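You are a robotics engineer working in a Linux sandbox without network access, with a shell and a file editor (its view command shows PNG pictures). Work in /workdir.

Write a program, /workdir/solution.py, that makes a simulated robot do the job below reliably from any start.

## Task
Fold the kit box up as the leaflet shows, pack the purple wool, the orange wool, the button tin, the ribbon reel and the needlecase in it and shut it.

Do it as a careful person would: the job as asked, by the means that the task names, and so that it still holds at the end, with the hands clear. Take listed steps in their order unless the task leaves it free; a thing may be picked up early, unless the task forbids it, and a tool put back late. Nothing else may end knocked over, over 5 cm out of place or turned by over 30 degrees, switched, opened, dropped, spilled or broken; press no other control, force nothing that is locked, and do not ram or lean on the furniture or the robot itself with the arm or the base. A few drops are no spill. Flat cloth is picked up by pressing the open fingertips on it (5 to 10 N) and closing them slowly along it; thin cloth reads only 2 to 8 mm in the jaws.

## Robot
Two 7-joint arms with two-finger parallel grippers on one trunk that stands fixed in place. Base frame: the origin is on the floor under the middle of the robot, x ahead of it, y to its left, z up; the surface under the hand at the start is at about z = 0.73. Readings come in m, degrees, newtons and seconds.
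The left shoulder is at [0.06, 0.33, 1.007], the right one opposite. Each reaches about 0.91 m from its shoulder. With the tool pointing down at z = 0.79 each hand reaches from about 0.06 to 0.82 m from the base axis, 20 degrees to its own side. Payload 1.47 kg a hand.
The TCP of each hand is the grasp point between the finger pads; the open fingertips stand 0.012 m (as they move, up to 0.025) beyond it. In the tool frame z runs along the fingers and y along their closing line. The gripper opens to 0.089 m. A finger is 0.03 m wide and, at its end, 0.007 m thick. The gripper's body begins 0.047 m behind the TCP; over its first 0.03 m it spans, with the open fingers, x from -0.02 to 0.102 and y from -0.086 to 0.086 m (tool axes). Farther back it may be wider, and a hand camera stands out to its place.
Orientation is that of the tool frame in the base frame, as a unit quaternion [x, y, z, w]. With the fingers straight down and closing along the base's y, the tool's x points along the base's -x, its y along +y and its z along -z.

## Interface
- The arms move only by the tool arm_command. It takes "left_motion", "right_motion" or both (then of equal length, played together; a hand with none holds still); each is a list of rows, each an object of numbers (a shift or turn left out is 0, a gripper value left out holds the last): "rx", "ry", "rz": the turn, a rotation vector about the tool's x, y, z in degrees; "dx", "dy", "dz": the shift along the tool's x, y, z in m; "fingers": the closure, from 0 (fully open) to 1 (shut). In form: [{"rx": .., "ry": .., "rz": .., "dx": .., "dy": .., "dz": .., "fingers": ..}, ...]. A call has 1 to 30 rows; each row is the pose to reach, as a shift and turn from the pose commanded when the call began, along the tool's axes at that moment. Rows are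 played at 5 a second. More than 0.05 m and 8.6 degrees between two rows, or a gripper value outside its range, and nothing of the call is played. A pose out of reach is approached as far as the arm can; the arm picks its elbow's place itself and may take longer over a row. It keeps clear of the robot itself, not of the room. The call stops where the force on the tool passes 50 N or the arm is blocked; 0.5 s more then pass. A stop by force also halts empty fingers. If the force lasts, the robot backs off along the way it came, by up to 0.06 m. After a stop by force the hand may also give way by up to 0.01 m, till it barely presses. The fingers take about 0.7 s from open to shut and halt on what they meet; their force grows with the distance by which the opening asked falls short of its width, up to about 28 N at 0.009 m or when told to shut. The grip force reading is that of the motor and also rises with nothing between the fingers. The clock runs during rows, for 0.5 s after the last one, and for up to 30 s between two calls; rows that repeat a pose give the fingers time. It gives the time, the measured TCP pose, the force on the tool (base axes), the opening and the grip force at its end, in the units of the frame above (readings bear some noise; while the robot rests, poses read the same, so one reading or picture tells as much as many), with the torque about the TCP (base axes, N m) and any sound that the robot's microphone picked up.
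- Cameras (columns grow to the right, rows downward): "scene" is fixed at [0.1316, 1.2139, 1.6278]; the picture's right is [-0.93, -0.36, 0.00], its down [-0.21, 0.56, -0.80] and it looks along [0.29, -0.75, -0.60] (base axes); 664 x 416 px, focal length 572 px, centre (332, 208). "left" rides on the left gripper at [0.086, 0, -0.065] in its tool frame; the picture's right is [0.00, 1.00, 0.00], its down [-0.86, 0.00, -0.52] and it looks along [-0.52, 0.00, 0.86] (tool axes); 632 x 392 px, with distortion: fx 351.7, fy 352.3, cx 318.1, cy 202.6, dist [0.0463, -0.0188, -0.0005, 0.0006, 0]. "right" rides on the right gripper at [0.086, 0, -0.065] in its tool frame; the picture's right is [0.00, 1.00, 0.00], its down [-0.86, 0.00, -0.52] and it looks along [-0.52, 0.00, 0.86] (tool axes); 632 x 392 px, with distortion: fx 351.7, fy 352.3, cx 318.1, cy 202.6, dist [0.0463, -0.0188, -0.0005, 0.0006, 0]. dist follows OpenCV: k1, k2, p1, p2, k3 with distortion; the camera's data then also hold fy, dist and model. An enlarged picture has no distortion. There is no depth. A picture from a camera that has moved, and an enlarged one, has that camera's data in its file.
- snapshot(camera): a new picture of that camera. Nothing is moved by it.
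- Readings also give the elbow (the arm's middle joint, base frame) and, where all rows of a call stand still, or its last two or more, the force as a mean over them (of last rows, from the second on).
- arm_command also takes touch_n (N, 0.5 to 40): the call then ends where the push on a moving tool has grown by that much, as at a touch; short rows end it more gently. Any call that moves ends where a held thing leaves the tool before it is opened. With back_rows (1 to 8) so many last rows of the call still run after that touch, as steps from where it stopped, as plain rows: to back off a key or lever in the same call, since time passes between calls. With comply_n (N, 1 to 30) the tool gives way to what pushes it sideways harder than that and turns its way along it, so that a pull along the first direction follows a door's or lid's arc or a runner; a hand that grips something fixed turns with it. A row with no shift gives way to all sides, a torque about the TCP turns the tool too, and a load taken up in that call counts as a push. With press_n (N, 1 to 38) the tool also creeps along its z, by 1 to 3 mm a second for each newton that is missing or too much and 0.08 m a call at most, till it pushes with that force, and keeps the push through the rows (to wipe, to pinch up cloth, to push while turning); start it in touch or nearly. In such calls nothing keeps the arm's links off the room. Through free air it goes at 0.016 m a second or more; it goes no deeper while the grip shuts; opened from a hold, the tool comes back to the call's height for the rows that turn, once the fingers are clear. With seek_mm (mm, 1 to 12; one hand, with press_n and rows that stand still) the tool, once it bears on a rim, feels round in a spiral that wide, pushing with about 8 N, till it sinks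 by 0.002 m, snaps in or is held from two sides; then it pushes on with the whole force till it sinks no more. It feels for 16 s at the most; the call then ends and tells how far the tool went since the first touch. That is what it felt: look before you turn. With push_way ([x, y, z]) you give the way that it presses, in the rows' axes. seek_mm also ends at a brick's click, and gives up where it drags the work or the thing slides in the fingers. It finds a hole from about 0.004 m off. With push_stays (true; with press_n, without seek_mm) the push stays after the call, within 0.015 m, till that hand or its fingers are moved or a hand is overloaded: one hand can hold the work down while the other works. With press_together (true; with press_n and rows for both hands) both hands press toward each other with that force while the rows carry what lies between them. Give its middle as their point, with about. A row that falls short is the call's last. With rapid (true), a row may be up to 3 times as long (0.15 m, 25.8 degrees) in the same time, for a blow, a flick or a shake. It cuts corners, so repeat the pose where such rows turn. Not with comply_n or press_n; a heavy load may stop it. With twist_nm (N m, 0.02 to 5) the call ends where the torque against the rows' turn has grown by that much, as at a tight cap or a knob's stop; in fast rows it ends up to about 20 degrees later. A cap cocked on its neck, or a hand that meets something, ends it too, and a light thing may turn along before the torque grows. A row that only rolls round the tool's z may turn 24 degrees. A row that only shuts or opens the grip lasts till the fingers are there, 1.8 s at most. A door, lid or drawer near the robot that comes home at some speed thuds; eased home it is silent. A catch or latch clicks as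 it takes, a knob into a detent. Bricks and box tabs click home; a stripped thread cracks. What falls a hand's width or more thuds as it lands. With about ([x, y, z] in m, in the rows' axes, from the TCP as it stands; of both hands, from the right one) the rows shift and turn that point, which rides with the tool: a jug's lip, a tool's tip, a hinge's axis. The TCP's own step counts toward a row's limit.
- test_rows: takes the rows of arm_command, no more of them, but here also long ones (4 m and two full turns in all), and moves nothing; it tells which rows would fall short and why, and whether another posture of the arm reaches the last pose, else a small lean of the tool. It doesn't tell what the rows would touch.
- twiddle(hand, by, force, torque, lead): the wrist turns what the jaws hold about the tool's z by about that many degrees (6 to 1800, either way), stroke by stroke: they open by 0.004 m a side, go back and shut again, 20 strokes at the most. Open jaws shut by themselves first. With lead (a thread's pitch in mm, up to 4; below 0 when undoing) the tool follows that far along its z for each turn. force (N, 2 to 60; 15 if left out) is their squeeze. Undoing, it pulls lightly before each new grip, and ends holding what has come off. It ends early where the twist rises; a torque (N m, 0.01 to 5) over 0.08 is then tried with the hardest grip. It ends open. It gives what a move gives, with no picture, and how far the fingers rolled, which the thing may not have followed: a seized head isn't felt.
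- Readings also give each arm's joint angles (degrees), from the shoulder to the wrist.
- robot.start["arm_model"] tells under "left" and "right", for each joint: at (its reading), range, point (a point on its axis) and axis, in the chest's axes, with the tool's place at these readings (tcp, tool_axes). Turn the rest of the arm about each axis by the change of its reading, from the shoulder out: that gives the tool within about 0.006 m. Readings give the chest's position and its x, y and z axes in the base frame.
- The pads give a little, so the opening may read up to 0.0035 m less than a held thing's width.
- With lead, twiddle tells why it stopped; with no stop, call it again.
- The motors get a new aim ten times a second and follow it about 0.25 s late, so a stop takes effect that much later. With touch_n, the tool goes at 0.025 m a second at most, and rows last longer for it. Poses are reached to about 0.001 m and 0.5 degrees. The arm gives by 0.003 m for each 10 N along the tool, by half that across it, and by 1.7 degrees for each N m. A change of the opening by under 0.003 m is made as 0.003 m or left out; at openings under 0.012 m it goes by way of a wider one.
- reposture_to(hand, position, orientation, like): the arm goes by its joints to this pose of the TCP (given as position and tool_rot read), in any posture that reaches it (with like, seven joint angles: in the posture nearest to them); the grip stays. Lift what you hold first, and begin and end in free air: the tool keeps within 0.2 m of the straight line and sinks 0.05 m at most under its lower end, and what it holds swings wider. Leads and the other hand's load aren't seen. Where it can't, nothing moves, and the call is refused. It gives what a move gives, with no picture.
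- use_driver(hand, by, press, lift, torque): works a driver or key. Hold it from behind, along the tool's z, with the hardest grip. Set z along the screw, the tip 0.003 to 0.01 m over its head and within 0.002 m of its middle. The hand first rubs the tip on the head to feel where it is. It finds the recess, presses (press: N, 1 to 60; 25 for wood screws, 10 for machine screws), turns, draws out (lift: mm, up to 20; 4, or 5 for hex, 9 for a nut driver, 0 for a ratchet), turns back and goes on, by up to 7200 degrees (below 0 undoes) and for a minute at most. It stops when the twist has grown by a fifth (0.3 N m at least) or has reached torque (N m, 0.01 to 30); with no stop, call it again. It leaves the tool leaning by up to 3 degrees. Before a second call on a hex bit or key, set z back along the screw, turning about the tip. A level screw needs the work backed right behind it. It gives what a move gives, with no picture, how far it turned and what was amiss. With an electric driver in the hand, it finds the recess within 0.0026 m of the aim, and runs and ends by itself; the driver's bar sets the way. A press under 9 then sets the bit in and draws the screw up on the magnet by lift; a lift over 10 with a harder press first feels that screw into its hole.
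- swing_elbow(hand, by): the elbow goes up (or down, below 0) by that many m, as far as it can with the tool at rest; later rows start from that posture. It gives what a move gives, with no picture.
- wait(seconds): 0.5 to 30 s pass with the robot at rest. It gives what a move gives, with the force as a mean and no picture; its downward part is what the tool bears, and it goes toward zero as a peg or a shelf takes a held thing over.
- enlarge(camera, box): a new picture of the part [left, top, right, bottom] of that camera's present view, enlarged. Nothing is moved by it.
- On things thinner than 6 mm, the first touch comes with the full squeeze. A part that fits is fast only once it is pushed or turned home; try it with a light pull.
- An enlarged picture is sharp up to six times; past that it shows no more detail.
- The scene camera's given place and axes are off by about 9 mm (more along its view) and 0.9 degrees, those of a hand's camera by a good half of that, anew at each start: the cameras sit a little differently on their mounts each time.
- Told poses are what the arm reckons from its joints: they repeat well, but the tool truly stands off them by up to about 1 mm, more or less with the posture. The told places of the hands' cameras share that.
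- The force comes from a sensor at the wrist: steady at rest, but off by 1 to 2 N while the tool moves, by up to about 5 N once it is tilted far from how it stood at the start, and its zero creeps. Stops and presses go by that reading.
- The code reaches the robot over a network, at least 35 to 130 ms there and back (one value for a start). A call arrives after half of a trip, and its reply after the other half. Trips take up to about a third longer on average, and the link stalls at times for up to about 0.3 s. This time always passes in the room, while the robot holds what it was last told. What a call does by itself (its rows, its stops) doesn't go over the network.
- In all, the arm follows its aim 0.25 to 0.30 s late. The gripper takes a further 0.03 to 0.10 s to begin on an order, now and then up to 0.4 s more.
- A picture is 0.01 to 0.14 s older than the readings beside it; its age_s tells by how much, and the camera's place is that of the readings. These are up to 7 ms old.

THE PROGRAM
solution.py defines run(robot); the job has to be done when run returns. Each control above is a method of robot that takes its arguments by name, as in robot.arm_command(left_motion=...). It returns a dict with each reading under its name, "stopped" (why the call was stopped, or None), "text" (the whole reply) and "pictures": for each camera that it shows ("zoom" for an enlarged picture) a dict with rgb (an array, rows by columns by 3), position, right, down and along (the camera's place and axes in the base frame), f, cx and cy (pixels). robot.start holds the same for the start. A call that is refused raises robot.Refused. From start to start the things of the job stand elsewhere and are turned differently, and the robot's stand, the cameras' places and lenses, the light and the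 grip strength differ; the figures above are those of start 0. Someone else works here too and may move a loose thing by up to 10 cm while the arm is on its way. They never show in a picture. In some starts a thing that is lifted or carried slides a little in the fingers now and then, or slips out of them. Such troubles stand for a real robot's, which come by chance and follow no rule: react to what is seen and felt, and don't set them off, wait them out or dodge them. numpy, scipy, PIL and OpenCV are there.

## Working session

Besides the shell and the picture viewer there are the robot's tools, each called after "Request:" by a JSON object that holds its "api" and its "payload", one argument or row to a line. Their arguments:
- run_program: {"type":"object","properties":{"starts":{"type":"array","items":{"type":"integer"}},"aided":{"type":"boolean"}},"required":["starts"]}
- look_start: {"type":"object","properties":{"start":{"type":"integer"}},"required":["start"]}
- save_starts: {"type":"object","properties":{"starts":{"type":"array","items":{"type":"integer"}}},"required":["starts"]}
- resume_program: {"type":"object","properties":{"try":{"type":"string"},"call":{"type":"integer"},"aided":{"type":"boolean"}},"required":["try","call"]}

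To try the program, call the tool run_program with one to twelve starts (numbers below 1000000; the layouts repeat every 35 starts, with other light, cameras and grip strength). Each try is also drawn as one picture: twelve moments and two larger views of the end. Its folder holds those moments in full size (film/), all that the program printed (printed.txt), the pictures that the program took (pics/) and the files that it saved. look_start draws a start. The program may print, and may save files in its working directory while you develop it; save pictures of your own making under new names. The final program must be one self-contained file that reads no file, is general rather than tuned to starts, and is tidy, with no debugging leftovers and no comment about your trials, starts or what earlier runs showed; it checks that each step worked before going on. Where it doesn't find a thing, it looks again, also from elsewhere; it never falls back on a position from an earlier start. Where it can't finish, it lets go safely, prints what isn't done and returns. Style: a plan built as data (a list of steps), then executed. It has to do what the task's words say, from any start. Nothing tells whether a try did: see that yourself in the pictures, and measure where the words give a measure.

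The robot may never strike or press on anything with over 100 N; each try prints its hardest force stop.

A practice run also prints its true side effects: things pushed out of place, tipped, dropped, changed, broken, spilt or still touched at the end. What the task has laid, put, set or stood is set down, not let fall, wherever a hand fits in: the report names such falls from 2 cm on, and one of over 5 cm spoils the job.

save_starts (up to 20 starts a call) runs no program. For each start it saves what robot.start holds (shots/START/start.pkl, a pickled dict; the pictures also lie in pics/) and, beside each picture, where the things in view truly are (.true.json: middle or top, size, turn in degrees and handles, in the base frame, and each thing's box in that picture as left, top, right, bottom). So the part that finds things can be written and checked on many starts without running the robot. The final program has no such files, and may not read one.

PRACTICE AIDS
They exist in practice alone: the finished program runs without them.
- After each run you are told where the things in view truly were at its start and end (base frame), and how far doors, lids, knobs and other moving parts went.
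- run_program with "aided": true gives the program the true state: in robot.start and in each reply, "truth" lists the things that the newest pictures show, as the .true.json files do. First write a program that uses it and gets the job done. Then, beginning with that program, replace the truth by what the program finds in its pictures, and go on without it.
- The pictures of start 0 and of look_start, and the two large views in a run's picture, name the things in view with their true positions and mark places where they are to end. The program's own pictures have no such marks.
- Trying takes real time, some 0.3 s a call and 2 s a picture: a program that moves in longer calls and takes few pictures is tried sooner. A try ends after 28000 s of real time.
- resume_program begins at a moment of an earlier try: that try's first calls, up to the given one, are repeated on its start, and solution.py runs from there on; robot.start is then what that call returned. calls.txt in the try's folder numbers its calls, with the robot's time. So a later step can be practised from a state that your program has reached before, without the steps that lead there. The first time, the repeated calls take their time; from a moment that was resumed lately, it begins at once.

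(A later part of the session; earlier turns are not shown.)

```bash
cd /workdir && sed -n 1,420p solution.py
```

```text
"""Folds the kit box, packs the five things into it and shuts it.

Lengths are in mm and angles in degrees.  The box frame has its origin on the table under the
middle of the box's base; u runs along the front wall, v from the front wall to the lid, z up.
"""
import re
from collections import namedtuple
from contextlib import suppress

import cv2
import numpy as np
from scipy.optimize import least_squares
from scipy.spatial.transform import Rotation

TABLE = 730.0
CARD = 3.0
HANDS = ('left', 'right')
SHOULDER = {'left': np.array([60.0, 330.0, 1007.0]), 'right': np.array([60.0, -330.0, 1007.0])}
UP = np.array([0.0, 0.0, 1.0])


class Trouble(Exception):
    """A step did not work out."""


def vec(*values):
    return np.array(values, float)


def sin(angle):
    return np.sin(np.radians(angle))


def cos(angle):
    return np.cos(np.radians(angle))


def bearing(d):
    return float(np.degrees(np.arctan2(d[1], d[0])))


def wrap(angle, span=360.0):
    return (angle + span / 2) % span - span / 2


def spin(angle):
    return Rotation.from_euler('z', angle, degrees=True)


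class Frame:
    """A place and a heading on the table."""

    def __init__(self, x, y, yaw):
        self.origin, self.yaw, self.rot = vec(x, y, TABLE), float(yaw), spin(yaw)

    def out(self, local):
        return self.origin + self.rot.apply(np.array(local, float))

    def into(self, world):
        return self.rot.inv().apply(world - self.origin)

    def near(self, other, reach, turn):
        return np.linalg.norm(self.origin - other.origin) < reach and abs(wrap(self.yaw - other.yaw)) < turn


# ---------------------------------------------------------------- the box and the things

def both_sides(half):
    return half + [(-u, v) for u, v in half[::-1]]


# name: (parent, point on the crease, way out from the crease, outline on the flat blank)
PANELS = {
    'base': (None, (0, 0), (0, 0), both_sides([(96.5, -76.5), (96.5, 76.5)])),
    'front': ('base', (0, -76.5), (0, -1), both_sides([(98, -76.5), (98, -125.7)])),
    'top': ('front', (0, -125.7), (0, -1), both_sides([(93.3, -125.7), (93.3, -132.4)])),
    'inner': ('top', (0, -132.4), (0, -1), both_sides(
        [(93.3, -132.4), (91, -179.4), (70.5, -179.4), (69.5, -182.6), (36.5, -182.6)])),
    'back': ('base', (0, 76.5), (0, 1), both_sides([(98, 76.5), (98, 125.6)])),
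    'lid': ('back', (0, 125.6), (0, 1), both_sides([(92, 125.6), (92, 268.7)])),
    'flap': ('lid', (0, 268.7), (0, 1), both_sides([(86.5, 268.7), (75.5, 307.5)])),
}
SIDE = [(96.5, -73.3), (145, -73.3), (145, 73.3), (96.5, 73.3)]
WING = [(92, 130.5), (100, 132.4), (107, 137.4), (116, 147.4), (124, 159.4), (132.7, 175.4), (132.7, 244.8),
        (92, 260.8)]
EAR = {1: [(99.5, 73.3), (143.3, 73.3), (143.3, 108.7), (133, 129.2), (99.5, 129.2)],
       -1: [(99.5, -73.3), (143.3, -73.3), (143.3, -112), (133, -133.2), (99.5, -133.2)]}
for _side in (1, -1):
    PANELS['side', _side] = ('base', (96.5 * _side, 0), (_side, 0), np.multiply(SIDE, (_side, 1)))
    PANELS['wing', _side] = ('lid', (92 * _side, 222), (_side, 0), np.multiply(WING, (_side, 1)))
    for _end in (1, -1):
        PANELS['ear', _side, _end] = (('side', _side), (120 * _side, 73.3 * _end), (0, _end),
                                      np.multiply(EAR[_end], (_side, 1)))


def layout(frame, folds):
    """For each panel the matrix that takes its points on the flat blank to the room, creases standing at folds."""
    places = {'base': np.column_stack([frame.rot.as_matrix(), frame.origin])}
    for name, (parent, crease, (a, b), _) in PANELS.items():
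        if parent:
            angle, pivot = folds.get(name, 0.0), vec(*crease, CARD / 2)
            cross = np.array([[0, 0, -a], [0, 0, -b], [a, b, 0]], float)
            turn = np.eye(3) + sin(angle) * cross + (1 - cos(angle)) * cross @ cross
            places[name] = places[parent] @ np.block([[turn, (pivot - turn @ pivot)[:, None]], [vec(0, 0, 0, 1)]])
    return places


def put(place, points):
    return points @ place[:, :3].T + place[:, 3]


def face(name, height):
    corners = np.array(PANELS[name][3], float)
    return np.column_stack([corners, np.full(len(corners), height)])


def solid(name):
    return np.vstack([face(name, 0), face(name, CARD)])


# name: (length, width, height, height of what is seen from above, hue, least strength of colour, area seen)
THINGS = {
    'purple wool': (62, 42, 18, 11, 52, 0.45, 1650),
    'orange wool': (62, 42, 18, 11, -57, 0.7, 1650),
    'button tin': (47, 47, 18, 18, None, None, None),
    'ribbon reel': (50, 50, 17, 17, 180, 0.16, 1500),
    'needlecase': (80, 22, 16, 9, 0, 0.35, 1800),
}


def footprint(name, place):
    """Points that fill a thing's outline on the table."""
    length, width = THINGS[name][:2]
    a, b = np.meshgrid(np.linspace(-1, 1, 13), np.linspace(-1, 1, 9))
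    if length == width:
        a, b = a * np.sqrt(1 - b * b / 2), b * np.sqrt(1 - a * a / 2)
    return place.out(np.column_stack([a.ravel() * length / 2, b.ravel() * width / 2, 0 * a.ravel()]))


# ---------------------------------------------------------------- seeing

class Shot:
    """A hand camera's picture without distortion; mount is that camera's shift and turn off its told place."""

    def __init__(self, picture, mount):
        self.lens = np.array([[picture['f'], 0, picture['cx']],
                              [0, picture.get('fy', picture['f']), picture['cy']], [0, 0, 1]], float)
        rgb = np.asarray(picture['rgb'], np.float32)
        self.rgb = cv2.undistort(rgb, self.lens, np.array(picture.get('dist', [0] * 5), float))
        self.position = np.array(picture['position']) * 1000
        self.axes = np.array([picture['right'], picture['down'], picture['along']], float).T
        self.mount = mount
        grey = self.rgb.mean(2)
        bright = np.pad(np.uint8(grey > 0.4 * np.median(grey)), 9)
        self.lit = np.float32(cv2.erode(cv2.dilate(bright, np.ones((9, 9))), np.ones((11, 11)))[9:-9, 9:-9])
        self.light = np.log(grey + 6)
        logs = np.log(self.rgb + 6)
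        self.warmth = logs[..., 0] - logs[..., 2]
        self.cardness = self.warmth + 0.3 * self.light
        tint = logs[..., [0, 2]] - logs[..., 1:2]
        self.tint = tint - np.median(tint[self.lit > 0], 0)

    def project(self, points):
        axes = self.axes @ Rotation.from_rotvec(self.mount[3:], degrees=True).as_matrix()
        seen = (points - self.position - self.axes @ self.mount[:3]) @ axes @ self.lens.T
        return seen[..., :2] / np.maximum(seen[..., 2:], 1.0)


def sample(image, pixels):
    pixels = pixels.astype(np.float32)
    return cv2.remap(image, pixels[..., 0], pixels[..., 1], cv2.INTER_LINEAR)


def grid(middle, half, pitch, height):
    """Points of a level square; columns run along x and rows along y."""
    steps = np.arange(-half, half + pitch / 2, pitch)
    x, y = np.meshgrid(middle[0] + steps, middle[1] + steps)
    return np.stack([x, y, np.full_like(x, TABLE + height)], -1)


def paint(shape, outlines):
    mask = np.zeros(shape, np.uint8)
    for corners in outlines:
        cv2.fillConvexPoly(mask, cv2.convexHull(np.int32(np.clip(corners, -2e4, 2e4) * 16)), 1, shift=4)
    return mask


def silhouette(shot, places):
    """For each panel: its points that lie on the box's outline in the picture, and the outline's normals there."""
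    mask = paint(np.multiply(shot.lit.shape, 4),
                 [shot.project(put(places[name], solid(name))) * 4 + 1.5 for name in PANELS])
    for name in PANELS:
        points, normals = [], []
        for corners in (face(name, 0), face(name, CARD)):
            pixels = shot.project(put(places[name], corners))
            for a, b, run in zip(corners, np.roll(corners, -1, 0), np.roll(pixels, -1, 0) - pixels):
                count = int(np.linalg.norm(b - a) / 5)
                if count >= 2 and np.linalg.norm(run) > 4:
                    points += [np.linspace(a, b, count + 2)[1:-1]] * 2
                    normals += [np.tile(vec(run[1], -run[0]) * side / np.linalg.norm(run), (count, 1))
                                for side in (1, -1)]
        if points:
            points, normals = np.vstack(points), np.vstack(normals)
            pixels = shot.project(put(places[name], points))
            covered = sample(mask, (pixels[:, None] + normals[:, None] * vec(-1, 0.6, 2, 4, 7)[:, None]) * 4 + 1.5)
            keep = (covered[:, 0] > 0) & ~covered[:, 1:].any(1)
            if keep.any():
                yield name, points[keep], pixels[keep], normals[keep]


def edges(shot, pixels, normals, reach):
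    """Seeks the step from card to table along each normal; gives where it is and how high."""
    steps = np.arange(-reach - 2, reach + 2.1, 0.5)
    line = pixels[:, None] + normals[:, None] * steps[:, None]
    across = normals[:, None, ::-1] * (1, -1)
    profile = sum(sample(shot.cardness, line + k * across) for k in (-2, -1, 0, 1, 2)) / 5
    drop = cv2.filter2D(profile, -1, vec(1, 2, 2, 1.5, 0, -1.5, -2, -2, -1)[None] / 6.5)
    lit = cv2.erode(sample(shot.lit, line), np.ones((1, 9))) > 0.99
    best = np.argmax((drop * lit * (1 - 0.4 * (steps / reach) ** 2))[:, 4:-4], 1) + 4
    before, peak, after = (drop[np.arange(len(best)), best + k] for k in (-1, 0, 1))
    nudge = np.clip((after - before) / np.maximum(2 * (2 * peak - before - after), 1e-6), -1, 1)
    return pixels + normals * (steps[best] + 0.5 * nudge)[:, None], peak * lit[np.arange(len(best)), best]


def fit(shots, frame, folds, loose=None, mounts=(), reaches=(12, 6, 3, 3)):
    """Fits the box's place to its outline in the pictures, and with it the creases in loose (name: how
    uncertain) and the given camera mounts.  Gives the place, the folds, and how much of the outline agrees
    and how much is in view."""
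    loose = loose or {}
    first = 3 + len(loose)
    values = np.concatenate([frame.origin[:2], [frame.yaw], [folds.get(name, 0.0) for name in loose], *mounts])
    expected = np.concatenate([values[:first], np.zeros(6 * len(mounts))])
    spread = np.concatenate([[10, 10, 4], list(loose.values()), np.tile([4, 4, 4, 0.4, 0.4, 0.4], len(mounts))])

    def adopt(values):
        for k, mount in enumerate(mounts):
            mount[:] = values[first + 6 * k:first + 6 * k + 6]
        return Frame(*values[:3]), {**folds, **dict(zip(loose, values[3:first]))}

    def misses(values):
        places = layout(*adopt(values))
        return np.concatenate([(values - expected) / spread] + [
            ((shot.project(put(places[name], points)) - found) * normals).sum(1)
            for shot, name, points, found, normals in matches])

    for reach in reaches:
        matches, visible = [], 0
        for shot in shots:
            parts = [(name, points, *edges(shot, pixels, normals, reach), normals)
                     for name, points, pixels, normals in silhouette(shot, layout(*adopt(values)))]
            for name, points, found, height, normals in parts:
                good = height > 0.09
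                visible += np.count_nonzero(height)
                matches.append((shot, name, points[good], found[good], normals[good]))
        values = least_squares(misses, values, loss='cauchy', f_scale=reach / 5, max_nfev=15).x
    return *adopt(values), 5 * int((np.abs(misses(values)[len(values):]) < 1.2).sum()), 5 * visible


def likeliest_fold(shot, frame, folds, name, angles=range(-45, 130, 3)):
    """The angle of one crease at which the box's outline meets most edges in the picture."""
    def score(angle):
        parts = silhouette(shot, layout(frame, {**folds, name: angle}))
        heights = [edges(shot, pixels, normals, 3)[1] for _, _, pixels, normals in parts]
        return sum(np.where(h == 0, 0, np.clip(h - 0.1, -0.1, 0.1)).sum() for h in heights)
    return float(max(angles, key=score))


def search(shot, frame, folds, reach, turns):
    """The place within reach of frame, turned by one of turns, where the box's outline fits best."""
    pitch, half, ways = 4, 400, ((1, 0), (0, 1))
    pixels = shot.project(grid(frame.origin, half + reach, pitch, 0))
    seen = cv2.erode(np.uint8(sample(shot.lit, pixels) > 0.99), np.ones((3, 3)))
    warmth = sample(cv2.blur(shot.warmth, (3, 3)), pixels)
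    slopes = [np.clip(cv2.Sobel(warmth, cv2.CV_32F, *way) / 4, -0.12, 0.12) * seen for way in ways]
    eye = shot.position - frame.origin
    best = (-np.inf, frame)
    for turn in turns:
        places = layout(Frame(*frame.origin[:2], frame.yaw + turn), folds)
        solids = [put(places[name], solid(name)) - frame.origin for name in PANELS]
        cast = [eye + (points - eye) * eye[2] / np.maximum(eye[2] - points[:, 2:], 20) for points in solids]
        mask = paint((2 * half // pitch + 1,) * 2, [(points[:, :2] + half) / pitch for points in cast])
        mask = cv2.GaussianBlur(mask.astype(np.float32), (0, 0), 1.0)
        score = sum(cv2.matchTemplate(slope, cv2.Sobel(mask, cv2.CV_32F, *way), cv2.TM_CCORR)
                    for slope, way in zip(slopes, ways))
        _, top, _, at = cv2.minMaxLoc(score)
        if top > best[0]:
            best = (top, Frame(*(frame.origin[:2] + vec(*at) * pitch - reach), frame.yaw + turn))
    return best[1]


def find_label(shot, points, pitch):
    """The tin's label: a pale disc with print on it, paler than the rim round it."""
    pixels = shot.project(points)
    light = cv2.GaussianBlur(sample(shot.light, pixels), (0, 0), 0.7 / pitch)
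    seen = sample(shot.lit, pixels)

    def ring(image, radius):
        return np.array([cv2.warpAffine(image, np.array([[1, 0, -radius * cos(a) / pitch],
                                                         [0, 1, -radius * sin(a) / pitch]]), image.shape[::-1])
                         for a in range(0, 360, 20)])

    def over_label(image):
        return cv2.blur(image, (int(26 / pitch) | 1,) * 2)

    step = ring(light, 18) - np.minimum(ring(light, 22), ring(light, 25))
    score = np.percentile(step, 20, axis=0) + 0.2 * step.mean(0)
    printed = np.sqrt(np.maximum(over_label(light * light) - over_label(light) ** 2, 0))
    colour = np.linalg.norm(over_label(sample(shot.tint, pixels)), axis=2)
    score *= (ring(seen, 26).min(0) > 0.99) & (colour < 0.3) & (printed > 0.009)
    _, top, _, (column, row) = cv2.minMaxLoc(score)
    if top < 0.28:
        return None
    peak = (score > 0.75 * top) & (np.linalg.norm(points - points[row, column], axis=2) < 6)
    return Frame(*points[peak].mean(0)[:2], 0)


def find_thing(shot, name, middle, half, floor=0.0):
    """Where a thing lies, if the picture shows it whole within half of middle; the heading is its long way."""
    length, width, _, level, hue, strength, area = THINGS[name]
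    pitch = 1.0 if half < 200 else 1.5
    points = grid(middle, half, pitch, floor + level)
    if hue is None:
        return find_label(shot, points, pitch)
    pixels = shot.project(points)
    tint = sample(cv2.blur(shot.tint, (3, 3)), pixels)
    hues = np.degrees(np.arctan2(tint[..., 1], tint[..., 0]))
    mask = np.uint8((np.abs(wrap(hues - hue)) < (40 if hue == 180 else 22)) & (np.linalg.norm(tint, axis=2) > strength))
    mask = cv2.morphologyEx(mask, cv2.MORPH_CLOSE, np.ones((3, 3)))
    blobs = cv2.findContours(mask, cv2.RETR_EXTERNAL, cv2.CHAIN_APPROX_NONE)[0]
    mask = cv2.morphologyEx(cv2.drawContours(mask, blobs, -1, 1, -1), cv2.MORPH_OPEN, np.ones((5, 5)))
    blobs = [cv2.convexHull(blob) for blob in cv2.findContours(mask, cv2.RETR_EXTERNAL, cv2.CHAIN_APPROX_NONE)[0]]
    blobs = [blob for blob in blobs if 0.6 < cv2.contourArea(blob) * pitch ** 2 / area < 1.8]
    if not blobs:
        return None
    blob = max(blobs, key=cv2.contourArea)
    rim = pixels[blob[:, 0, 1], blob[:, 0, 0]]
    if rim.min() < 3 or (rim > np.subtract(shot.lit.shape[::-1], 4)).any() or blob.min() < 1 \
            or blob.max() > len(mask) - 2:
        return None
    (column, row), (along, across), heading = cv2.minAreaRect(blob)
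    if 'wool' in name:
        inside = cv2.erode(paint(mask.shape, [blob[:, 0]]), np.ones((7, 7))) > 0
        light = sample(shot.light, pixels)
        dx, dy = (cv2.Sobel(light, cv2.CV_32F, *way)[inside] for way in ((1, 0), (0, 1)))
        along, across = (np.abs(dx * cos(a) + dy * sin(a)).mean() for a in (heading, heading + 90))
    x, y = points[0, 0, :2] + vec(column, row) * pitch
    return Frame(x, y, 0 if length == width else heading if along > across else heading + 90)


def bare_table(shot, spots, radius):
    """For each spot, whether the picture shows nothing but table within radius of it."""
    disc = np.array([(r * cos(a), r * sin(a), 0) for r in (radius, radius / 2) for a in range(0, 360, 20)])
    pixels = shot.project(spots[:, None] + disc)
    plain = np.linalg.norm(sample(cv2.blur(shot.tint, (7, 7)), pixels), axis=2) < 0.17
    return (plain & (sample(shot.lit, pixels) > 0.99)).all(1)


# ---------------------------------------------------------------- moving

Pose = namedtuple('Pose', 'position rot opening')
ROOM = Frame(0, 0, 0)
DOWN = -UP
WIDEST = 88.5
EASY_STRETCH = 630


def tool(camera, lean_u=0.0, lean_v=0.0):
    """The tool pointing down, with its camera on the side of that bearing and its top leaning toward +u and +v."""
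    return Rotation.from_rotvec([-lean_v, lean_u, 0], degrees=True) * spin(camera) * Rotation.from_quat([1, 0, 0, 0])


def reaching(camera, lean):
    """The tool pointing down and out along the camera's bearing."""
    return tool(camera, -lean * cos(camera), -lean * sin(camera))


def pose(frame, point, rot, opening=0.0, way=UP, out=(0, 0)):
    """Brings the fingertips to a point: their middle, or the place that lies by out (tool x, y) toward way."""
    offset = np.sign(np.round(rot.inv().apply(vec(*way))[:2], 3)) * out
    beyond = np.sqrt(55 ** 2 - (opening / 2 - 9) ** 2) - 30
    return Pose(frame.out(point - rot.apply([*offset, beyond])), frame.rot * rot, opening)


def view(frame, spot, rot, distance, opening=WIDEST):
    """Puts the hand's camera that far from a spot, with the spot a little above the middle of its picture."""
    eye = distance * vec(-sin(25), 0, cos(25)) + (86, 0, -65)
    return Pose(frame.out(vec(*spot, 0) - rot.apply(eye)), frame.rot * rot, opening)


def raised(start, height):
    return start._replace(position=start.position + UP * height)


def turn_between(first, second):
    return np.degrees((first.inv() * second).magnitude())


def stretch(hand, target):
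    """How far the arm has to reach out to its wrist."""
    along = target.rot.apply(UP)
    wrist = target.position - 247 * along - SHOULDER[hand]
    return np.hypot(np.linalg.norm(np.cross(wrist, along)) - 76, wrist @ along)


def aloft(hand, start, height):
    """The pose raised to at least that height over the table, and drawn in if the arm would be stretched there."""
    target = raised(start, max(0.0, TABLE + height - start.position[2]))
    inward = (SHOULDER[hand] - target.position) * (1, 1, 0)
    inward *= 1.2 * max(0.0, stretch(hand, target) - EASY_STRETCH) / np.linalg.norm(inward)
    return target._replace(position=target.position + inward)


class Arms:
    """Moves the hands through poses given in the room, and keeps the newest readings."""

    def __init__(self, robot):
        self.robot, self.reply, self.aim, self.clicks = robot, robot.start, {}, 0
        self.mounts = {hand: np.zeros(6) for hand in HANDS}
        for hand in HANDS:
            self.aim[hand] = self.measured(hand)._replace(opening=min(self.opening(hand), WIDEST))
```

Request:
{"api": "run_program", "payload": {
  "starts": [13001,13352,13703,14054,14405,14756,15107,15458,15809,16160,16511,16862]
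}}

```text
start 13001: the program ran to its end; ended at 103 s after 78 calls; force stops 0; side effects: none; picture: runs/119_start13001/film.png
truly, at the start (base frame, m): kit box middle [0.57, 0.187, 0.731], turned 30.0 degrees; purple wool middle [0.53, -0.093, 0.739], turned 173.0 degrees; kit box inside top [0.569, 0.189, 0.733], turned 30.0 degrees; orange wool middle [0.803, -0.264, 0.739], turned 130.0 degrees; button tin middle [0.715, -0.093, 0.739], turned -111.0 degrees; ribbon reel middle [0.611, -0.195, 0.738], turned -128.0 degrees; needlecase middle [0.869, -0.177, 0.738], turned 90.0 degrees; kit box left side middle [0.465, 0.127, 0.731], turned to 0.0 degrees (shut 90.0, open 0.0); kit box left front ear middle [0.516, 0.038, 0.731], turned to -0.0 degrees (shut 90.0, open 0.0); kit box left back ear middle [0.415, 0.214, 0.731], turned to 0.0 degrees (shut 90.0, open 0.0); kit box front wall middle [0.621, 0.1, 0.731], turned to -0.0 degrees (shut 90.0, open 0.0); kit box back wall middle [0.52, 0.275, 0.731], turned to -0.0 degrees (shut 90.0, open 0.0); kit box wall top middle [0.635, 0.075, 0.731], turned to -0.0 degrees (shut 90.0, open 0.0); kit box inner wall middle [0.648, 0.052, 0.731], turned to -0.0 degrees (shut 90.0, open 0.0); kit box left lid wing middle [0.374, 0.306, 0.731], turned to 0.0 degrees (shut 90.0, open 0.0); kit box lid middle [0.472, 0.358, 0.731], turned to 0.0 degrees (shut 90.0, open 0.0)
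truly, at the end (base frame, m): kit box middle [0.57, 0.187, 0.731], turned 30.0 degrees; purple wool middle [0.53, -0.093, 0.739], turned 173.0 degrees; kit box inside top [0.569, 0.189, 0.733], turned 30.0 degrees; orange wool middle [0.803, -0.264, 0.739], turned 130.0 degrees; button tin middle [0.715, -0.093, 0.739], turned -111.0 degrees; ribbon reel middle [0.611, -0.195, 0.738], turned -128.0 degrees; needlecase middle [0.869, -0.177, 0.738], turned 90.0 degrees; kit box lid flap middle [0.426, 0.438, 0.731], turned to 0.0 degrees (shut 90.0, open 0.0); kit box lid middle [0.472, 0.358, 0.731], turned to 0.0 degrees (shut 90.0, open 0.0); kit box left lid wing middle [0.374, 0.306, 0.731], turned to 0.0 degrees (shut 90.0, open 0.0); kit box right lid wing middle [0.566, 0.416, 0.731], turned to 0.0 degrees (shut 90.0, open 0.0); kit box back wall middle [0.52, 0.275, 0.731], turned to -0.0 degrees (shut 90.0, open 0.0); kit box left back ear middle [0.415, 0.214, 0.731], turned to 0.0 degrees (shut 90.0, open 0.0); kit box right back ear middle [0.625, 0.335, 0.731], turned to 0.0 degrees (shut 90.0, open 0.0); heddle block middle [0.5, 0.69, 0.75], turned -90.0 degrees; kit box left side middle [0.465, 0.127, 0.731], turned to 0.0 degrees (shut 90.0, open 0.0)
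truly, parts that move: kit box left side turns from 90 (shut) to 0 (open) degrees: 0 at the start, 0 to 0 on the way, 0 at the end; kit box left front ear turns from 90 (shut) to 0 (open) degrees: -0 at the start, -0 to -0 on the way, -0 at the end; kit box left back ear turns from 90 (shut) to 0 (open) degrees: 0 at the start, 0 to 0 on the way, 0 at the end; kit box front wall turns from 90 (shut) to 0 (open) degrees: -0 at the start, -0 to -0 on the way, -0 at the end; kit box back wall turns from 90 (shut) to 0 (open) degrees: -0 at the start, -0 to -0 on the way, -0 at the end; kit box wall top turns from 90 (shut) to 0 (open) degrees: -0 at the start, -0 to -0 on the way, -0 at the end; kit box inner wall turns from 90 (shut) to 0 (open) degrees: -0 at the start, -0 to -0 on the way, -0 at the end; kit box left lid wing turns from 90 (shut) to 0 (open) degrees: 0 at the start, 0 to 0 on the way, 0 at the end
make room for folding: not found: orange wool
make room for folding: not found: orange wool
make room for folding: not found: orange wool
make room for folding: not found: orange wool
make room for folding: not found: orange wool
Not done: make room for folding; lay the blank square; measure the blank at the work place; raise the right side; raise the left side; turn in the right front ear; turn in the left front ear; raise the front wall; roll the front wall over and lock it; turn in the right back ear; turn in the left back ear; raise the back wall; lay the lid back; fold the right wing; fold the left wing; fold the flap; stand the lid up again; pack the purple wool; pack the orange wool; pack the button tin; pack the ribbon reel; pack the needlecase; see that all is packed; shut the lid; take the hands clear

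start 13352: the program ran to its end; ended at 883 s after 471 calls; force stops 0; side effects: none; picture: runs/119_start13352/film.png
truly, at the start (base frame, m): kit box middle [0.545, 0.271, 0.731], turned 17.0 degrees; purple wool middle [0.483, -0.046, 0.739], turned 23.0 degrees; kit box inside top [0.545, 0.273, 0.733], turned 17.0 degrees; orange wool middle [0.708, 0.02, 0.739], turned -132.0 degrees; button tin middle [0.61, -0.047, 0.739], turned 79.0 degrees; ribbon reel middle [0.489, 0.045, 0.738], turned 106.0 degrees; needlecase middle [0.806, -0.049, 0.738], turned -110.0 degrees; kit box left side middle [0.429, 0.236, 0.731], turned to 0.0 degrees (shut 90.0, open 0.0); kit box left back ear middle [0.4, 0.332, 0.731], turned to 0.0 degrees (shut 90.0, open 0.0); kit box left front ear middle [0.46, 0.138, 0.731], turned to -0.0 degrees (shut 90.0, open 0.0); kit box back wall middle [0.516, 0.368, 0.731], turned to -0.0 degrees (shut 90.0, open 0.0); kit box inner wall middle [0.591, 0.122, 0.731], turned to -0.0 degrees (shut 90.0, open 0.0); kit box left lid wing middle [0.381, 0.431, 0.731], turned to 0.0 degrees (shut 90.0, open 0.0); kit box front wall middle [0.575, 0.174, 0.731], turned to -0.0 degrees (shut 90.0, open 0.0); kit box wall top middle [0.583, 0.148, 0.731], turned to -0.0 degrees (shut 90.0, open 0.0); kit box lid middle [0.488, 0.46, 0.731], turned to 0.0 degrees (shut 90.0, open 0.0)
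truly, at the end (base frame, m): kit box middle [0.486, 0.169, 0.731], turned -2.0 degrees; kit box inside top [0.486, 0.17, 0.733], turned -2.0 degrees; button tin middle [0.511, 0.208, 0.742], turned -42.0 degrees; needlecase middle [0.541, 0.147, 0.741], turned 88.0 degrees; kit box left back ear middle [0.419, 0.244, 0.756], turned to 89.4 degrees (shut 90.0, open 0.0); kit box back wall middle [0.488, 0.246, 0.756], turned to 87.5 degrees (shut 90.0, open 0.0); kit box left lid wing middle [0.394, 0.176, 0.76], turned to 89.5 degrees (shut 90.0, open 0.0); kit box lid middle [0.486, 0.176, 0.779], turned to 93.5 degrees (shut 90.0, open 0.0); kit box left side middle [0.389, 0.171, 0.756], turned to 89.9 degrees (shut 90.0, open 0.0); kit box right back ear middle [0.557, 0.24, 0.756], turned to 89.4 degrees (shut 90.0, open 0.0); kit box wall top middle [0.484, 0.095, 0.781], turned to 90.3 degrees (shut 90.0, open 0.0); kit box left front ear middle [0.417, 0.097, 0.756], turned to 89.6 degrees (shut 90.0, open 0.0); kit box front wall middle [0.484, 0.092, 0.756], turned to 89.4 degrees (shut 90.0, open 0.0); kit box inner wall middle [0.484, 0.099, 0.756], turned to 88.8 degrees (shut 90.0, open 0.0); kit box lid flap middle [0.484, 0.103, 0.758], turned to 86.2 degrees (shut 90.0, open 0.0); kit box right lid wing middle [0.578, 0.17, 0.76], turned to 89.4 degrees (shut 90.0, open 0.0)
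truly, parts that move: kit box left side turns from 90 (shut) to 0 (open) degrees: 0 at the start, 0 to 161.6 on the way, 89.9 at the end; kit box left back ear turns from 90 (shut) to 0 (open) degrees: 0 at the start, -78.9 to 154.3 on the way, 89.4 at the end; kit box left front ear turns from 90 (shut) to 0 (open) degrees: -0 at the start, -78.8 to 151.8 on the way, 89.6 at the end; kit box back wall turns from 90 (shut) to 0 (open) degrees: -0 at the start, -0 to 90.5 on the way, 87.5 at the end; kit box inner wall turns from 90 (shut) to 0 (open) degrees: -0 at the start, -0 to 108.9 on the way, 88.8 at the end; kit box left lid wing turns from 90 (shut) to 0 (open) degrees: 0 at the start, 0 to 172 on the way, 89.5 at the end; kit box front wall turns from 90 (shut) to 0 (open) degrees: -0 at the start, -0 to 90.6 on the way, 89.4 at the end; kit box wall top turns from 90 (shut) to 0 (open) degrees: -0 at the start, -0 to 98.1 on the way, 90.3 at the end
The box is folded, packed and shut.

start 13703: the program ran to its end; ended at 825 s after 449 calls; force stops 0; side effects: none; picture: runs/119_start13703/film.png
truly, at the start (base frame, m): kit box middle [0.557, 0.284, 0.731], turned 57.0 degrees; purple wool middle [0.479, 0.051, 0.739], turned -44.0 degrees; kit box inside top [0.556, 0.285, 0.733], turned 57.0 degrees; orange wool middle [0.566, 0.005, 0.739], turned 13.0 degrees; button tin middle [0.661, -0.07, 0.739], turned 158.0 degrees; ribbon reel middle [0.751, -0.004, 0.738], turned 85.0 degrees; needlecase middle [0.605, -0.153, 0.738], turned -25.0 degrees; kit box left back ear middle [0.407, 0.237, 0.731], turned to 0.0 degrees (shut 90.0, open 0.0); kit box left side middle [0.491, 0.182, 0.731], turned to 0.0 degrees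 (shut 90.0, open 0.0); kit box left lid wing middle [0.329, 0.3, 0.731], turned to 0.0 degrees (shut 90.0, open 0.0); kit box back wall middle [0.473, 0.339, 0.731], turned to -0.0 degrees (shut 90.0, open 0.0); kit box left front ear middle [0.577, 0.126, 0.731], turned to -0.0 degrees (shut 90.0, open 0.0); kit box lid middle [0.392, 0.392, 0.731], turned to 0.0 degrees (shut 90.0, open 0.0); kit box front wall middle [0.642, 0.228, 0.731], turned to -0.0 degrees (shut 90.0, open 0.0); kit box wall top middle [0.666, 0.213, 0.731], turned to -0.0 degrees (shut 90.0, open 0.0); kit box lid flap middle [0.315, 0.442, 0.731], turned to 0.0 degrees (shut 90.0, open 0.0)
truly, at the end (base frame, m): kit box middle [0.479, 0.165, 0.731], turned -2.0 degrees; kit box inside top [0.479, 0.167, 0.733], turned -2.0 degrees; orange wool middle [0.485, 0.137, 0.742], turned -92.0 degrees; button tin middle [0.503, 0.203, 0.742], turned 43.0 degrees; kit box left back ear middle [0.413, 0.241, 0.756], turned to 89.4 degrees (shut 90.0, open 0.0); kit box back wall middle [0.482, 0.243, 0.756], turned to 87.4 degrees (shut 90.0, open 0.0); kit box left lid wing middle [0.387, 0.173, 0.762], turned to 89.5 degrees (shut 90.0, open 0.0); kit box lid middle [0.479, 0.172, 0.781], turned to 92.3 degrees (shut 90.0, open 0.0); kit box left side middle [0.383, 0.169, 0.756], turned to 89.9 degrees (shut 90.0, open 0.0); kit box right back ear middle [0.551, 0.236, 0.756], turned to 89.4 degrees (shut 90.0, open 0.0); kit box wall top middle [0.476, 0.092, 0.781], turned to 90.2 degrees (shut 90.0, open 0.0); kit box front wall middle [0.476, 0.089, 0.756], turned to 89.4 degrees (shut 90.0, open 0.0); kit box left front ear middle [0.409, 0.095, 0.756], turned to 89.6 degrees (shut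 90.0, open 0.0); kit box inner wall middle [0.476, 0.096, 0.756], turned to 88.9 degrees (shut 90.0, open 0.0); kit box lid flap middle [0.477, 0.1, 0.761], turned to 87.3 degrees (shut 90.0, open 0.0); kit box right lid wing middle [0.571, 0.166, 0.762], turned to 89.6 degrees (shut 90.0, open 0.0)
truly, parts that move: kit box left back ear turns from 90 (shut) to 0 (open) degrees: 0 at the start, -78.9 to 153.2 on the way, 89.4 at the end; kit box left side turns from 90 (shut) to 0 (open) degrees: 0 at the start, 0 to 161.7 on the way, 89.9 at the end; kit box left lid wing turns from 90 (shut) to 0 (open) degrees: 0 at the start, 0 to 172 on the way, 89.5 at the end; kit box back wall turns from 90 (shut) to 0 (open) degrees: -0 at the start, -0 to 90.5 on the way, 87.4 at the end; kit box left front ear turns from 90 (shut) to 0 (open) degrees: -0 at the start, -78.8 to 153.2 on the way, 89.6 at the end; kit box lid turns from 90 (shut) to 0 (open) degrees: 0 at the start, -4.4 to 92.3 on the way, 92.3 at the end; kit box front wall turns from 90 (shut) to 0 (open) degrees: -0 at the start, -0 to 90.6 on the way, 89.4 at the end; kit box wall top turns from 90 (shut) to 0 (open) degrees: -0 at the start, -0 to 98.2 on the way, 90.2 at the end
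The box is folded, packed and shut.

start 14054: the program ran to its end; ended at 876 s after 462 calls; force stops 0; side effects: none; picture: runs/119_start14054/film.png
truly, at the start (base frame, m): kit box middle [0.526, 0.259, 0.731], turned 8.0 degrees; purple wool middle [0.467, -0.004, 0.739], turned 75.0 degrees; kit box inside top [0.526, 0.26, 0.733], turned 8.0 degrees; orange wool middle [0.84, 0.013, 0.739], turned 111.0 degrees; button tin middle [0.598, -0.074, 0.739], turned -17.0 degrees; ribbon reel middle [0.805, -0.08, 0.738], turned -172.0 degrees; needlecase middle [0.491, -0.108, 0.738], turned 74.0 degrees; kit box left side middle [0.406, 0.242, 0.731], turned to 0.0 degrees (shut 90.0, open 0.0); kit box back wall middle [0.512, 0.359, 0.731], turned to -0.0 degrees (shut 90.0, open 0.0); kit box front wall middle [0.54, 0.158, 0.731], turned to -0.0 degrees (shut 90.0, open 0.0); kit box left back ear middle [0.393, 0.342, 0.731], turned to 0.0 degrees (shut 90.0, open 0.0); kit box left front ear middle [0.421, 0.141, 0.731], turned to -0.0 degrees (shut 90.0, open 0.0); kit box wall top middle [0.544, 0.131, 0.731], turned to -0.0 degrees (shut 90.0, open 0.0); kit box inner wall middle [0.548, 0.104, 0.731], turned to -0.0 degrees (shut 90.0, open 0.0); kit box right side middle [0.646, 0.275, 0.731], turned to 0.0 degrees (shut 90.0, open 0.0); kit box right back ear middle [0.632, 0.375, 0.731], turned to 0.0 degrees (shut 90.0, open 0.0)
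truly, at the end (base frame, m): kit box middle [0.478, 0.168, 0.731], turned -2.0 degrees; kit box inside top [0.478, 0.17, 0.733], turned -2.0 degrees; orange wool middle [0.487, 0.137, 0.742], turned 87.0 degrees; button tin middle [0.505, 0.205, 0.742], turned -137.0 degrees; ribbon reel middle [0.44, 0.209, 0.741], turned 78.0 degrees; needlecase middle [0.534, 0.148, 0.741], turned -92.0 degrees; kit box left back ear middle [0.412, 0.244, 0.756], turned to 89.4 degrees (shut 90.0, open 0.0); kit box back wall middle [0.481, 0.246, 0.756], turned to 87.5 degrees (shut 90.0, open 0.0); kit box left lid wing middle [0.386, 0.176, 0.76], turned to 89.5 degrees (shut 90.0, open 0.0); kit box lid middle [0.478, 0.175, 0.779], turned to 93.9 degrees (shut 90.0, open 0.0); kit box left side middle [0.382, 0.172, 0.756], turned to 89.9 degrees (shut 90.0, open 0.0); kit box right back ear middle [0.55, 0.239, 0.756], turned to 89.4 degrees (shut 90.0, open 0.0); kit box wall top middle [0.475, 0.095, 0.781], turned to 89.8 degrees (shut 90.0, open 0.0); kit box front wall middle [0.475, 0.091, 0.756], turned to 89.4 degrees (shut 90.0, open 0.0); kit box left front ear middle [0.408, 0.098, 0.756], turned to 89.6 degrees (shut 90.0, open 0.0); kit box inner wall middle [0.475, 0.098, 0.756], turned to 89.4 degrees (shut 90.0, open 0.0)
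truly, parts that move: kit box left side turns from 90 (shut) to 0 (open) degrees: 0 at the start, 0 to 161.6 on the way, 89.9 at the end; kit box back wall turns from 90 (shut) to 0 (open) degrees: -0 at the start, -0 to 90.5 on the way, 87.5 at the end; kit box front wall turns from 90 (shut) to 0 (open) degrees: -0 at the start, -0 to 90.6 on the way, 89.4 at the end; kit box left back ear turns from 90 (shut) to 0 (open) degrees: 0 at the start, -78.8 to 154.1 on the way, 89.4 at the end; kit box left front ear turns from 90 (shut) to 0 (open) degrees: -0 at the start, -78.8 to 152.3 on the way, 89.6 at the end; kit box wall top turns from 90 (shut) to 0 (open) degrees: -0 at the start, -0 to 98.5 on the way, 89.8 at the end; kit box inner wall turns from 90 (shut) to 0 (open) degrees: -0 at the start, -0 to 109 on the way, 89.4 at the end; kit box right side turns from 90 (shut) to 0 (open) degrees: 0 at the start, 0 to 161.5 on the way, 89.9 at the end
The box is folded, packed and shut.

start 14405: the program ran to its end; ended at 821 s after 421 calls; force stops 0; side effects: none; picture: runs/119_start14405/film.png
truly, at the start (base frame, m): kit box middle [0.628, 0.161, 0.731], turned 56.0 degrees; purple wool middle [0.451, -0.138, 0.739], turned -108.0 degrees; kit box inside top [0.626, 0.162, 0.733], turned 56.0 degrees; orange wool middle [0.589, -0.12, 0.739], turned 56.0 degrees; button tin middle [0.703, -0.13, 0.739], turned -83.0 degrees; ribbon reel middle [0.821, -0.106, 0.738], turned 2.0 degrees; needlecase middle [0.722, -0.263, 0.738], turned -174.0 degrees; kit box left lid wing middle [0.4, 0.181, 0.731], turned to 0.0 degrees (shut 90.0, open 0.0); kit box lid middle [0.464, 0.271, 0.731], turned to 0.0 degrees (shut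 90.0, open 0.0); kit box back wall middle [0.544, 0.217, 0.731], turned to -0.0 degrees (shut 90.0, open 0.0); kit box left back ear middle [0.477, 0.117, 0.731], turned to 0.0 degrees (shut 90.0, open 0.0); kit box lid flap middle [0.388, 0.322, 0.731], turned to 0.0 degrees (shut 90.0, open 0.0); kit box right lid wing middle [0.523, 0.364, 0.731], turned to 0.0 degrees (shut 90.0, open 0.0); kit box left side middle [0.56, 0.06, 0.731], turned to 0.0 degrees (shut 90.0, open 0.0); kit box right back ear middle [0.611, 0.317, 0.731], turned to 0.0 degrees (shut 90.0, open 0.0); kit box right side middle [0.695, 0.261, 0.731], turned to 0.0 degrees (shut 90.0, open 0.0)
truly, at the end (base frame, m): kit box middle [0.464, 0.156, 0.731], turned -2.0 degrees; kit box inside top [0.464, 0.158, 0.733], turned -2.0 degrees; orange wool middle [0.472, 0.128, 0.742], turned -92.0 degrees; ribbon reel middle [0.423, 0.196, 0.741], turned -106.0 degrees; kit box left back ear middle [0.399, 0.233, 0.756], turned to 89.4 degrees (shut 90.0, open 0.0); kit box back wall middle [0.468, 0.234, 0.756], turned to 87.4 degrees (shut 90.0, open 0.0); kit box right back ear middle [0.536, 0.227, 0.756], turned to 89.4 degrees (shut 90.0, open 0.0); kit box lid middle [0.465, 0.163, 0.78], turned to 93.0 degrees (shut 90.0, open 0.0); kit box left lid wing middle [0.373, 0.165, 0.761], turned to 89.8 degrees (shut 90.0, open 0.0); kit box left side middle [0.368, 0.161, 0.756], turned to 89.9 degrees (shut 90.0, open 0.0); kit box wall top middle [0.461, 0.083, 0.781], turned to 87.9 degrees (shut 90.0, open 0.0); kit box front wall middle [0.461, 0.08, 0.756], turned to 89.4 degrees (shut 90.0, open 0.0); kit box left front ear middle [0.394, 0.086, 0.756], turned to 89.6 degrees (shut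 90.0, open 0.0); kit box inner wall middle [0.461, 0.087, 0.757], turned to 91.3 degrees (shut 90.0, open 0.0); kit box lid flap middle [0.462, 0.091, 0.759], turned to 86.7 degrees (shut 90.0, open 0.0); kit box right front ear middle [0.528, 0.08, 0.756], turned to 89.6 degrees (shut 90.0, open 0.0)
truly, parts that move: kit box left lid wing turns from 90 (shut) to 0 (open) degrees: 0 at the start, 0 to 172 on the way, 89.8 at the end; kit box lid turns from 90 (shut) to 0 (open) degrees: 0 at the start, -4.5 to 93 on the way, 93 at the end; kit box back wall turns from 90 (shut) to 0 (open) degrees: -0 at the start, -0 to 90.5 on the way, 87.4 at the end; kit box left back ear turns from 90 (shut) to 0 (open) degrees: 0 at the start, -78.9 to 151.6 on the way, 89.4 at the end; kit box lid flap turns from 90 (shut) to 0 (open) degrees: 0 at the start, -1.1 to 117.3 on the way, 86.7 at the end; kit box right lid wing turns from 90 (shut) to 0 (open) degrees: 0 at the start, 0 to 172 on the way, 89.4 at the end; kit box left side turns from 90 (shut) to 0 (open) degrees: 0 at the start, 0 to 161.6 on the way, 89.9 at the end; kit box right back ear turns from 90 (shut) to 0 (open) degrees: 0 at the start, -78.8 to 152.5 on the way, 89.4 at the end
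The box is folded, packed and shut.

start 14756: the program ran to its end; ended at 783 s after 438 calls; force stops 0; side effects: none; picture: runs/119_start14756/film.png
truly, at the start (base frame, m): kit box middle [0.438, 0.22, 0.731], turned 23.0 degrees; purple wool middle [0.813, 0.007, 0.739], turned 151.0 degrees; kit box inside top [0.437, 0.222, 0.733], turned 23.0 degrees; orange wool middle [0.668, -0.006, 0.739], turned 2.0 degrees; button tin middle [0.696, -0.1, 0.739], turned -149.0 degrees; ribbon reel middle [0.6, -0.139, 0.738], turned -32.0 degrees; needlecase middle [0.492, -0.137, 0.738], turned -3.0 degrees; kit box right side middle [0.55, 0.267, 0.731], turned to 0.0 degrees (shut 90.0, open 0.0); kit box back wall middle [0.399, 0.314, 0.731], turned to -0.0 degrees (shut 90.0, open 0.0); kit box right back ear middle [0.51, 0.36, 0.731], turned to 0.0 degrees (shut 90.0, open 0.0); kit box front wall middle [0.477, 0.127, 0.731], turned to -0.0 degrees (shut 90.0, open 0.0); kit box right front ear middle [0.589, 0.172, 0.731], turned to -0.0 degrees (shut 90.0, open 0.0); kit box wall top middle [0.488, 0.101, 0.731], turned to -0.0 degrees (shut 90.0, open 0.0); kit box left side middle [0.326, 0.173, 0.731], turned to 0.0 degrees (shut 90.0, open 0.0); kit box lid middle [0.361, 0.402, 0.731], turned to 0.0 degrees (shut 90.0, open 0.0); kit box left back ear middle [0.287, 0.266, 0.731], turned to 0.0 degrees (shut 90.0, open 0.0)
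truly, at the end (base frame, m): kit box middle [0.47, 0.168, 0.731], turned -2.0 degrees; purple wool middle [0.417, 0.142, 0.742], turned 89.0 degrees; kit box inside top [0.47, 0.17, 0.733], turned -2.0 degrees; button tin middle [0.494, 0.207, 0.742], turned 98.0 degrees; kit box left back ear middle [0.403, 0.244, 0.756], turned to 89.4 degrees (shut 90.0, open 0.0); kit box back wall middle [0.472, 0.246, 0.756], turned to 87.5 degrees (shut 90.0, open 0.0); kit box lid middle [0.47, 0.175, 0.779], turned to 93.3 degrees (shut 90.0, open 0.0); kit box left lid wing middle [0.378, 0.175, 0.761], turned to 89.0 degrees (shut 90.0, open 0.0); kit box right back ear middle [0.541, 0.24, 0.756], turned to 89.4 degrees (shut 90.0, open 0.0); kit box left side middle [0.373, 0.171, 0.756], turned to 89.9 degrees (shut 90.0, open 0.0); kit box wall top middle [0.468, 0.095, 0.781], turned to 89.6 degrees (shut 90.0, open 0.0); kit box front wall middle [0.468, 0.092, 0.756], turned to 89.4 degrees (shut 90.0, open 0.0); kit box left front ear middle [0.4, 0.097, 0.756], turned to 89.6 degrees (shut 90.0, open 0.0); kit box inner wall middle [0.468, 0.099, 0.756], turned to 89.6 degrees (shut 90.0, open 0.0); kit box lid flap middle [0.468, 0.103, 0.758], turned to 86.4 degrees (shut 90.0, open 0.0); kit box right lid wing middle [0.562, 0.17, 0.761], turned to 89.1 degrees (shut 90.0, open 0.0)
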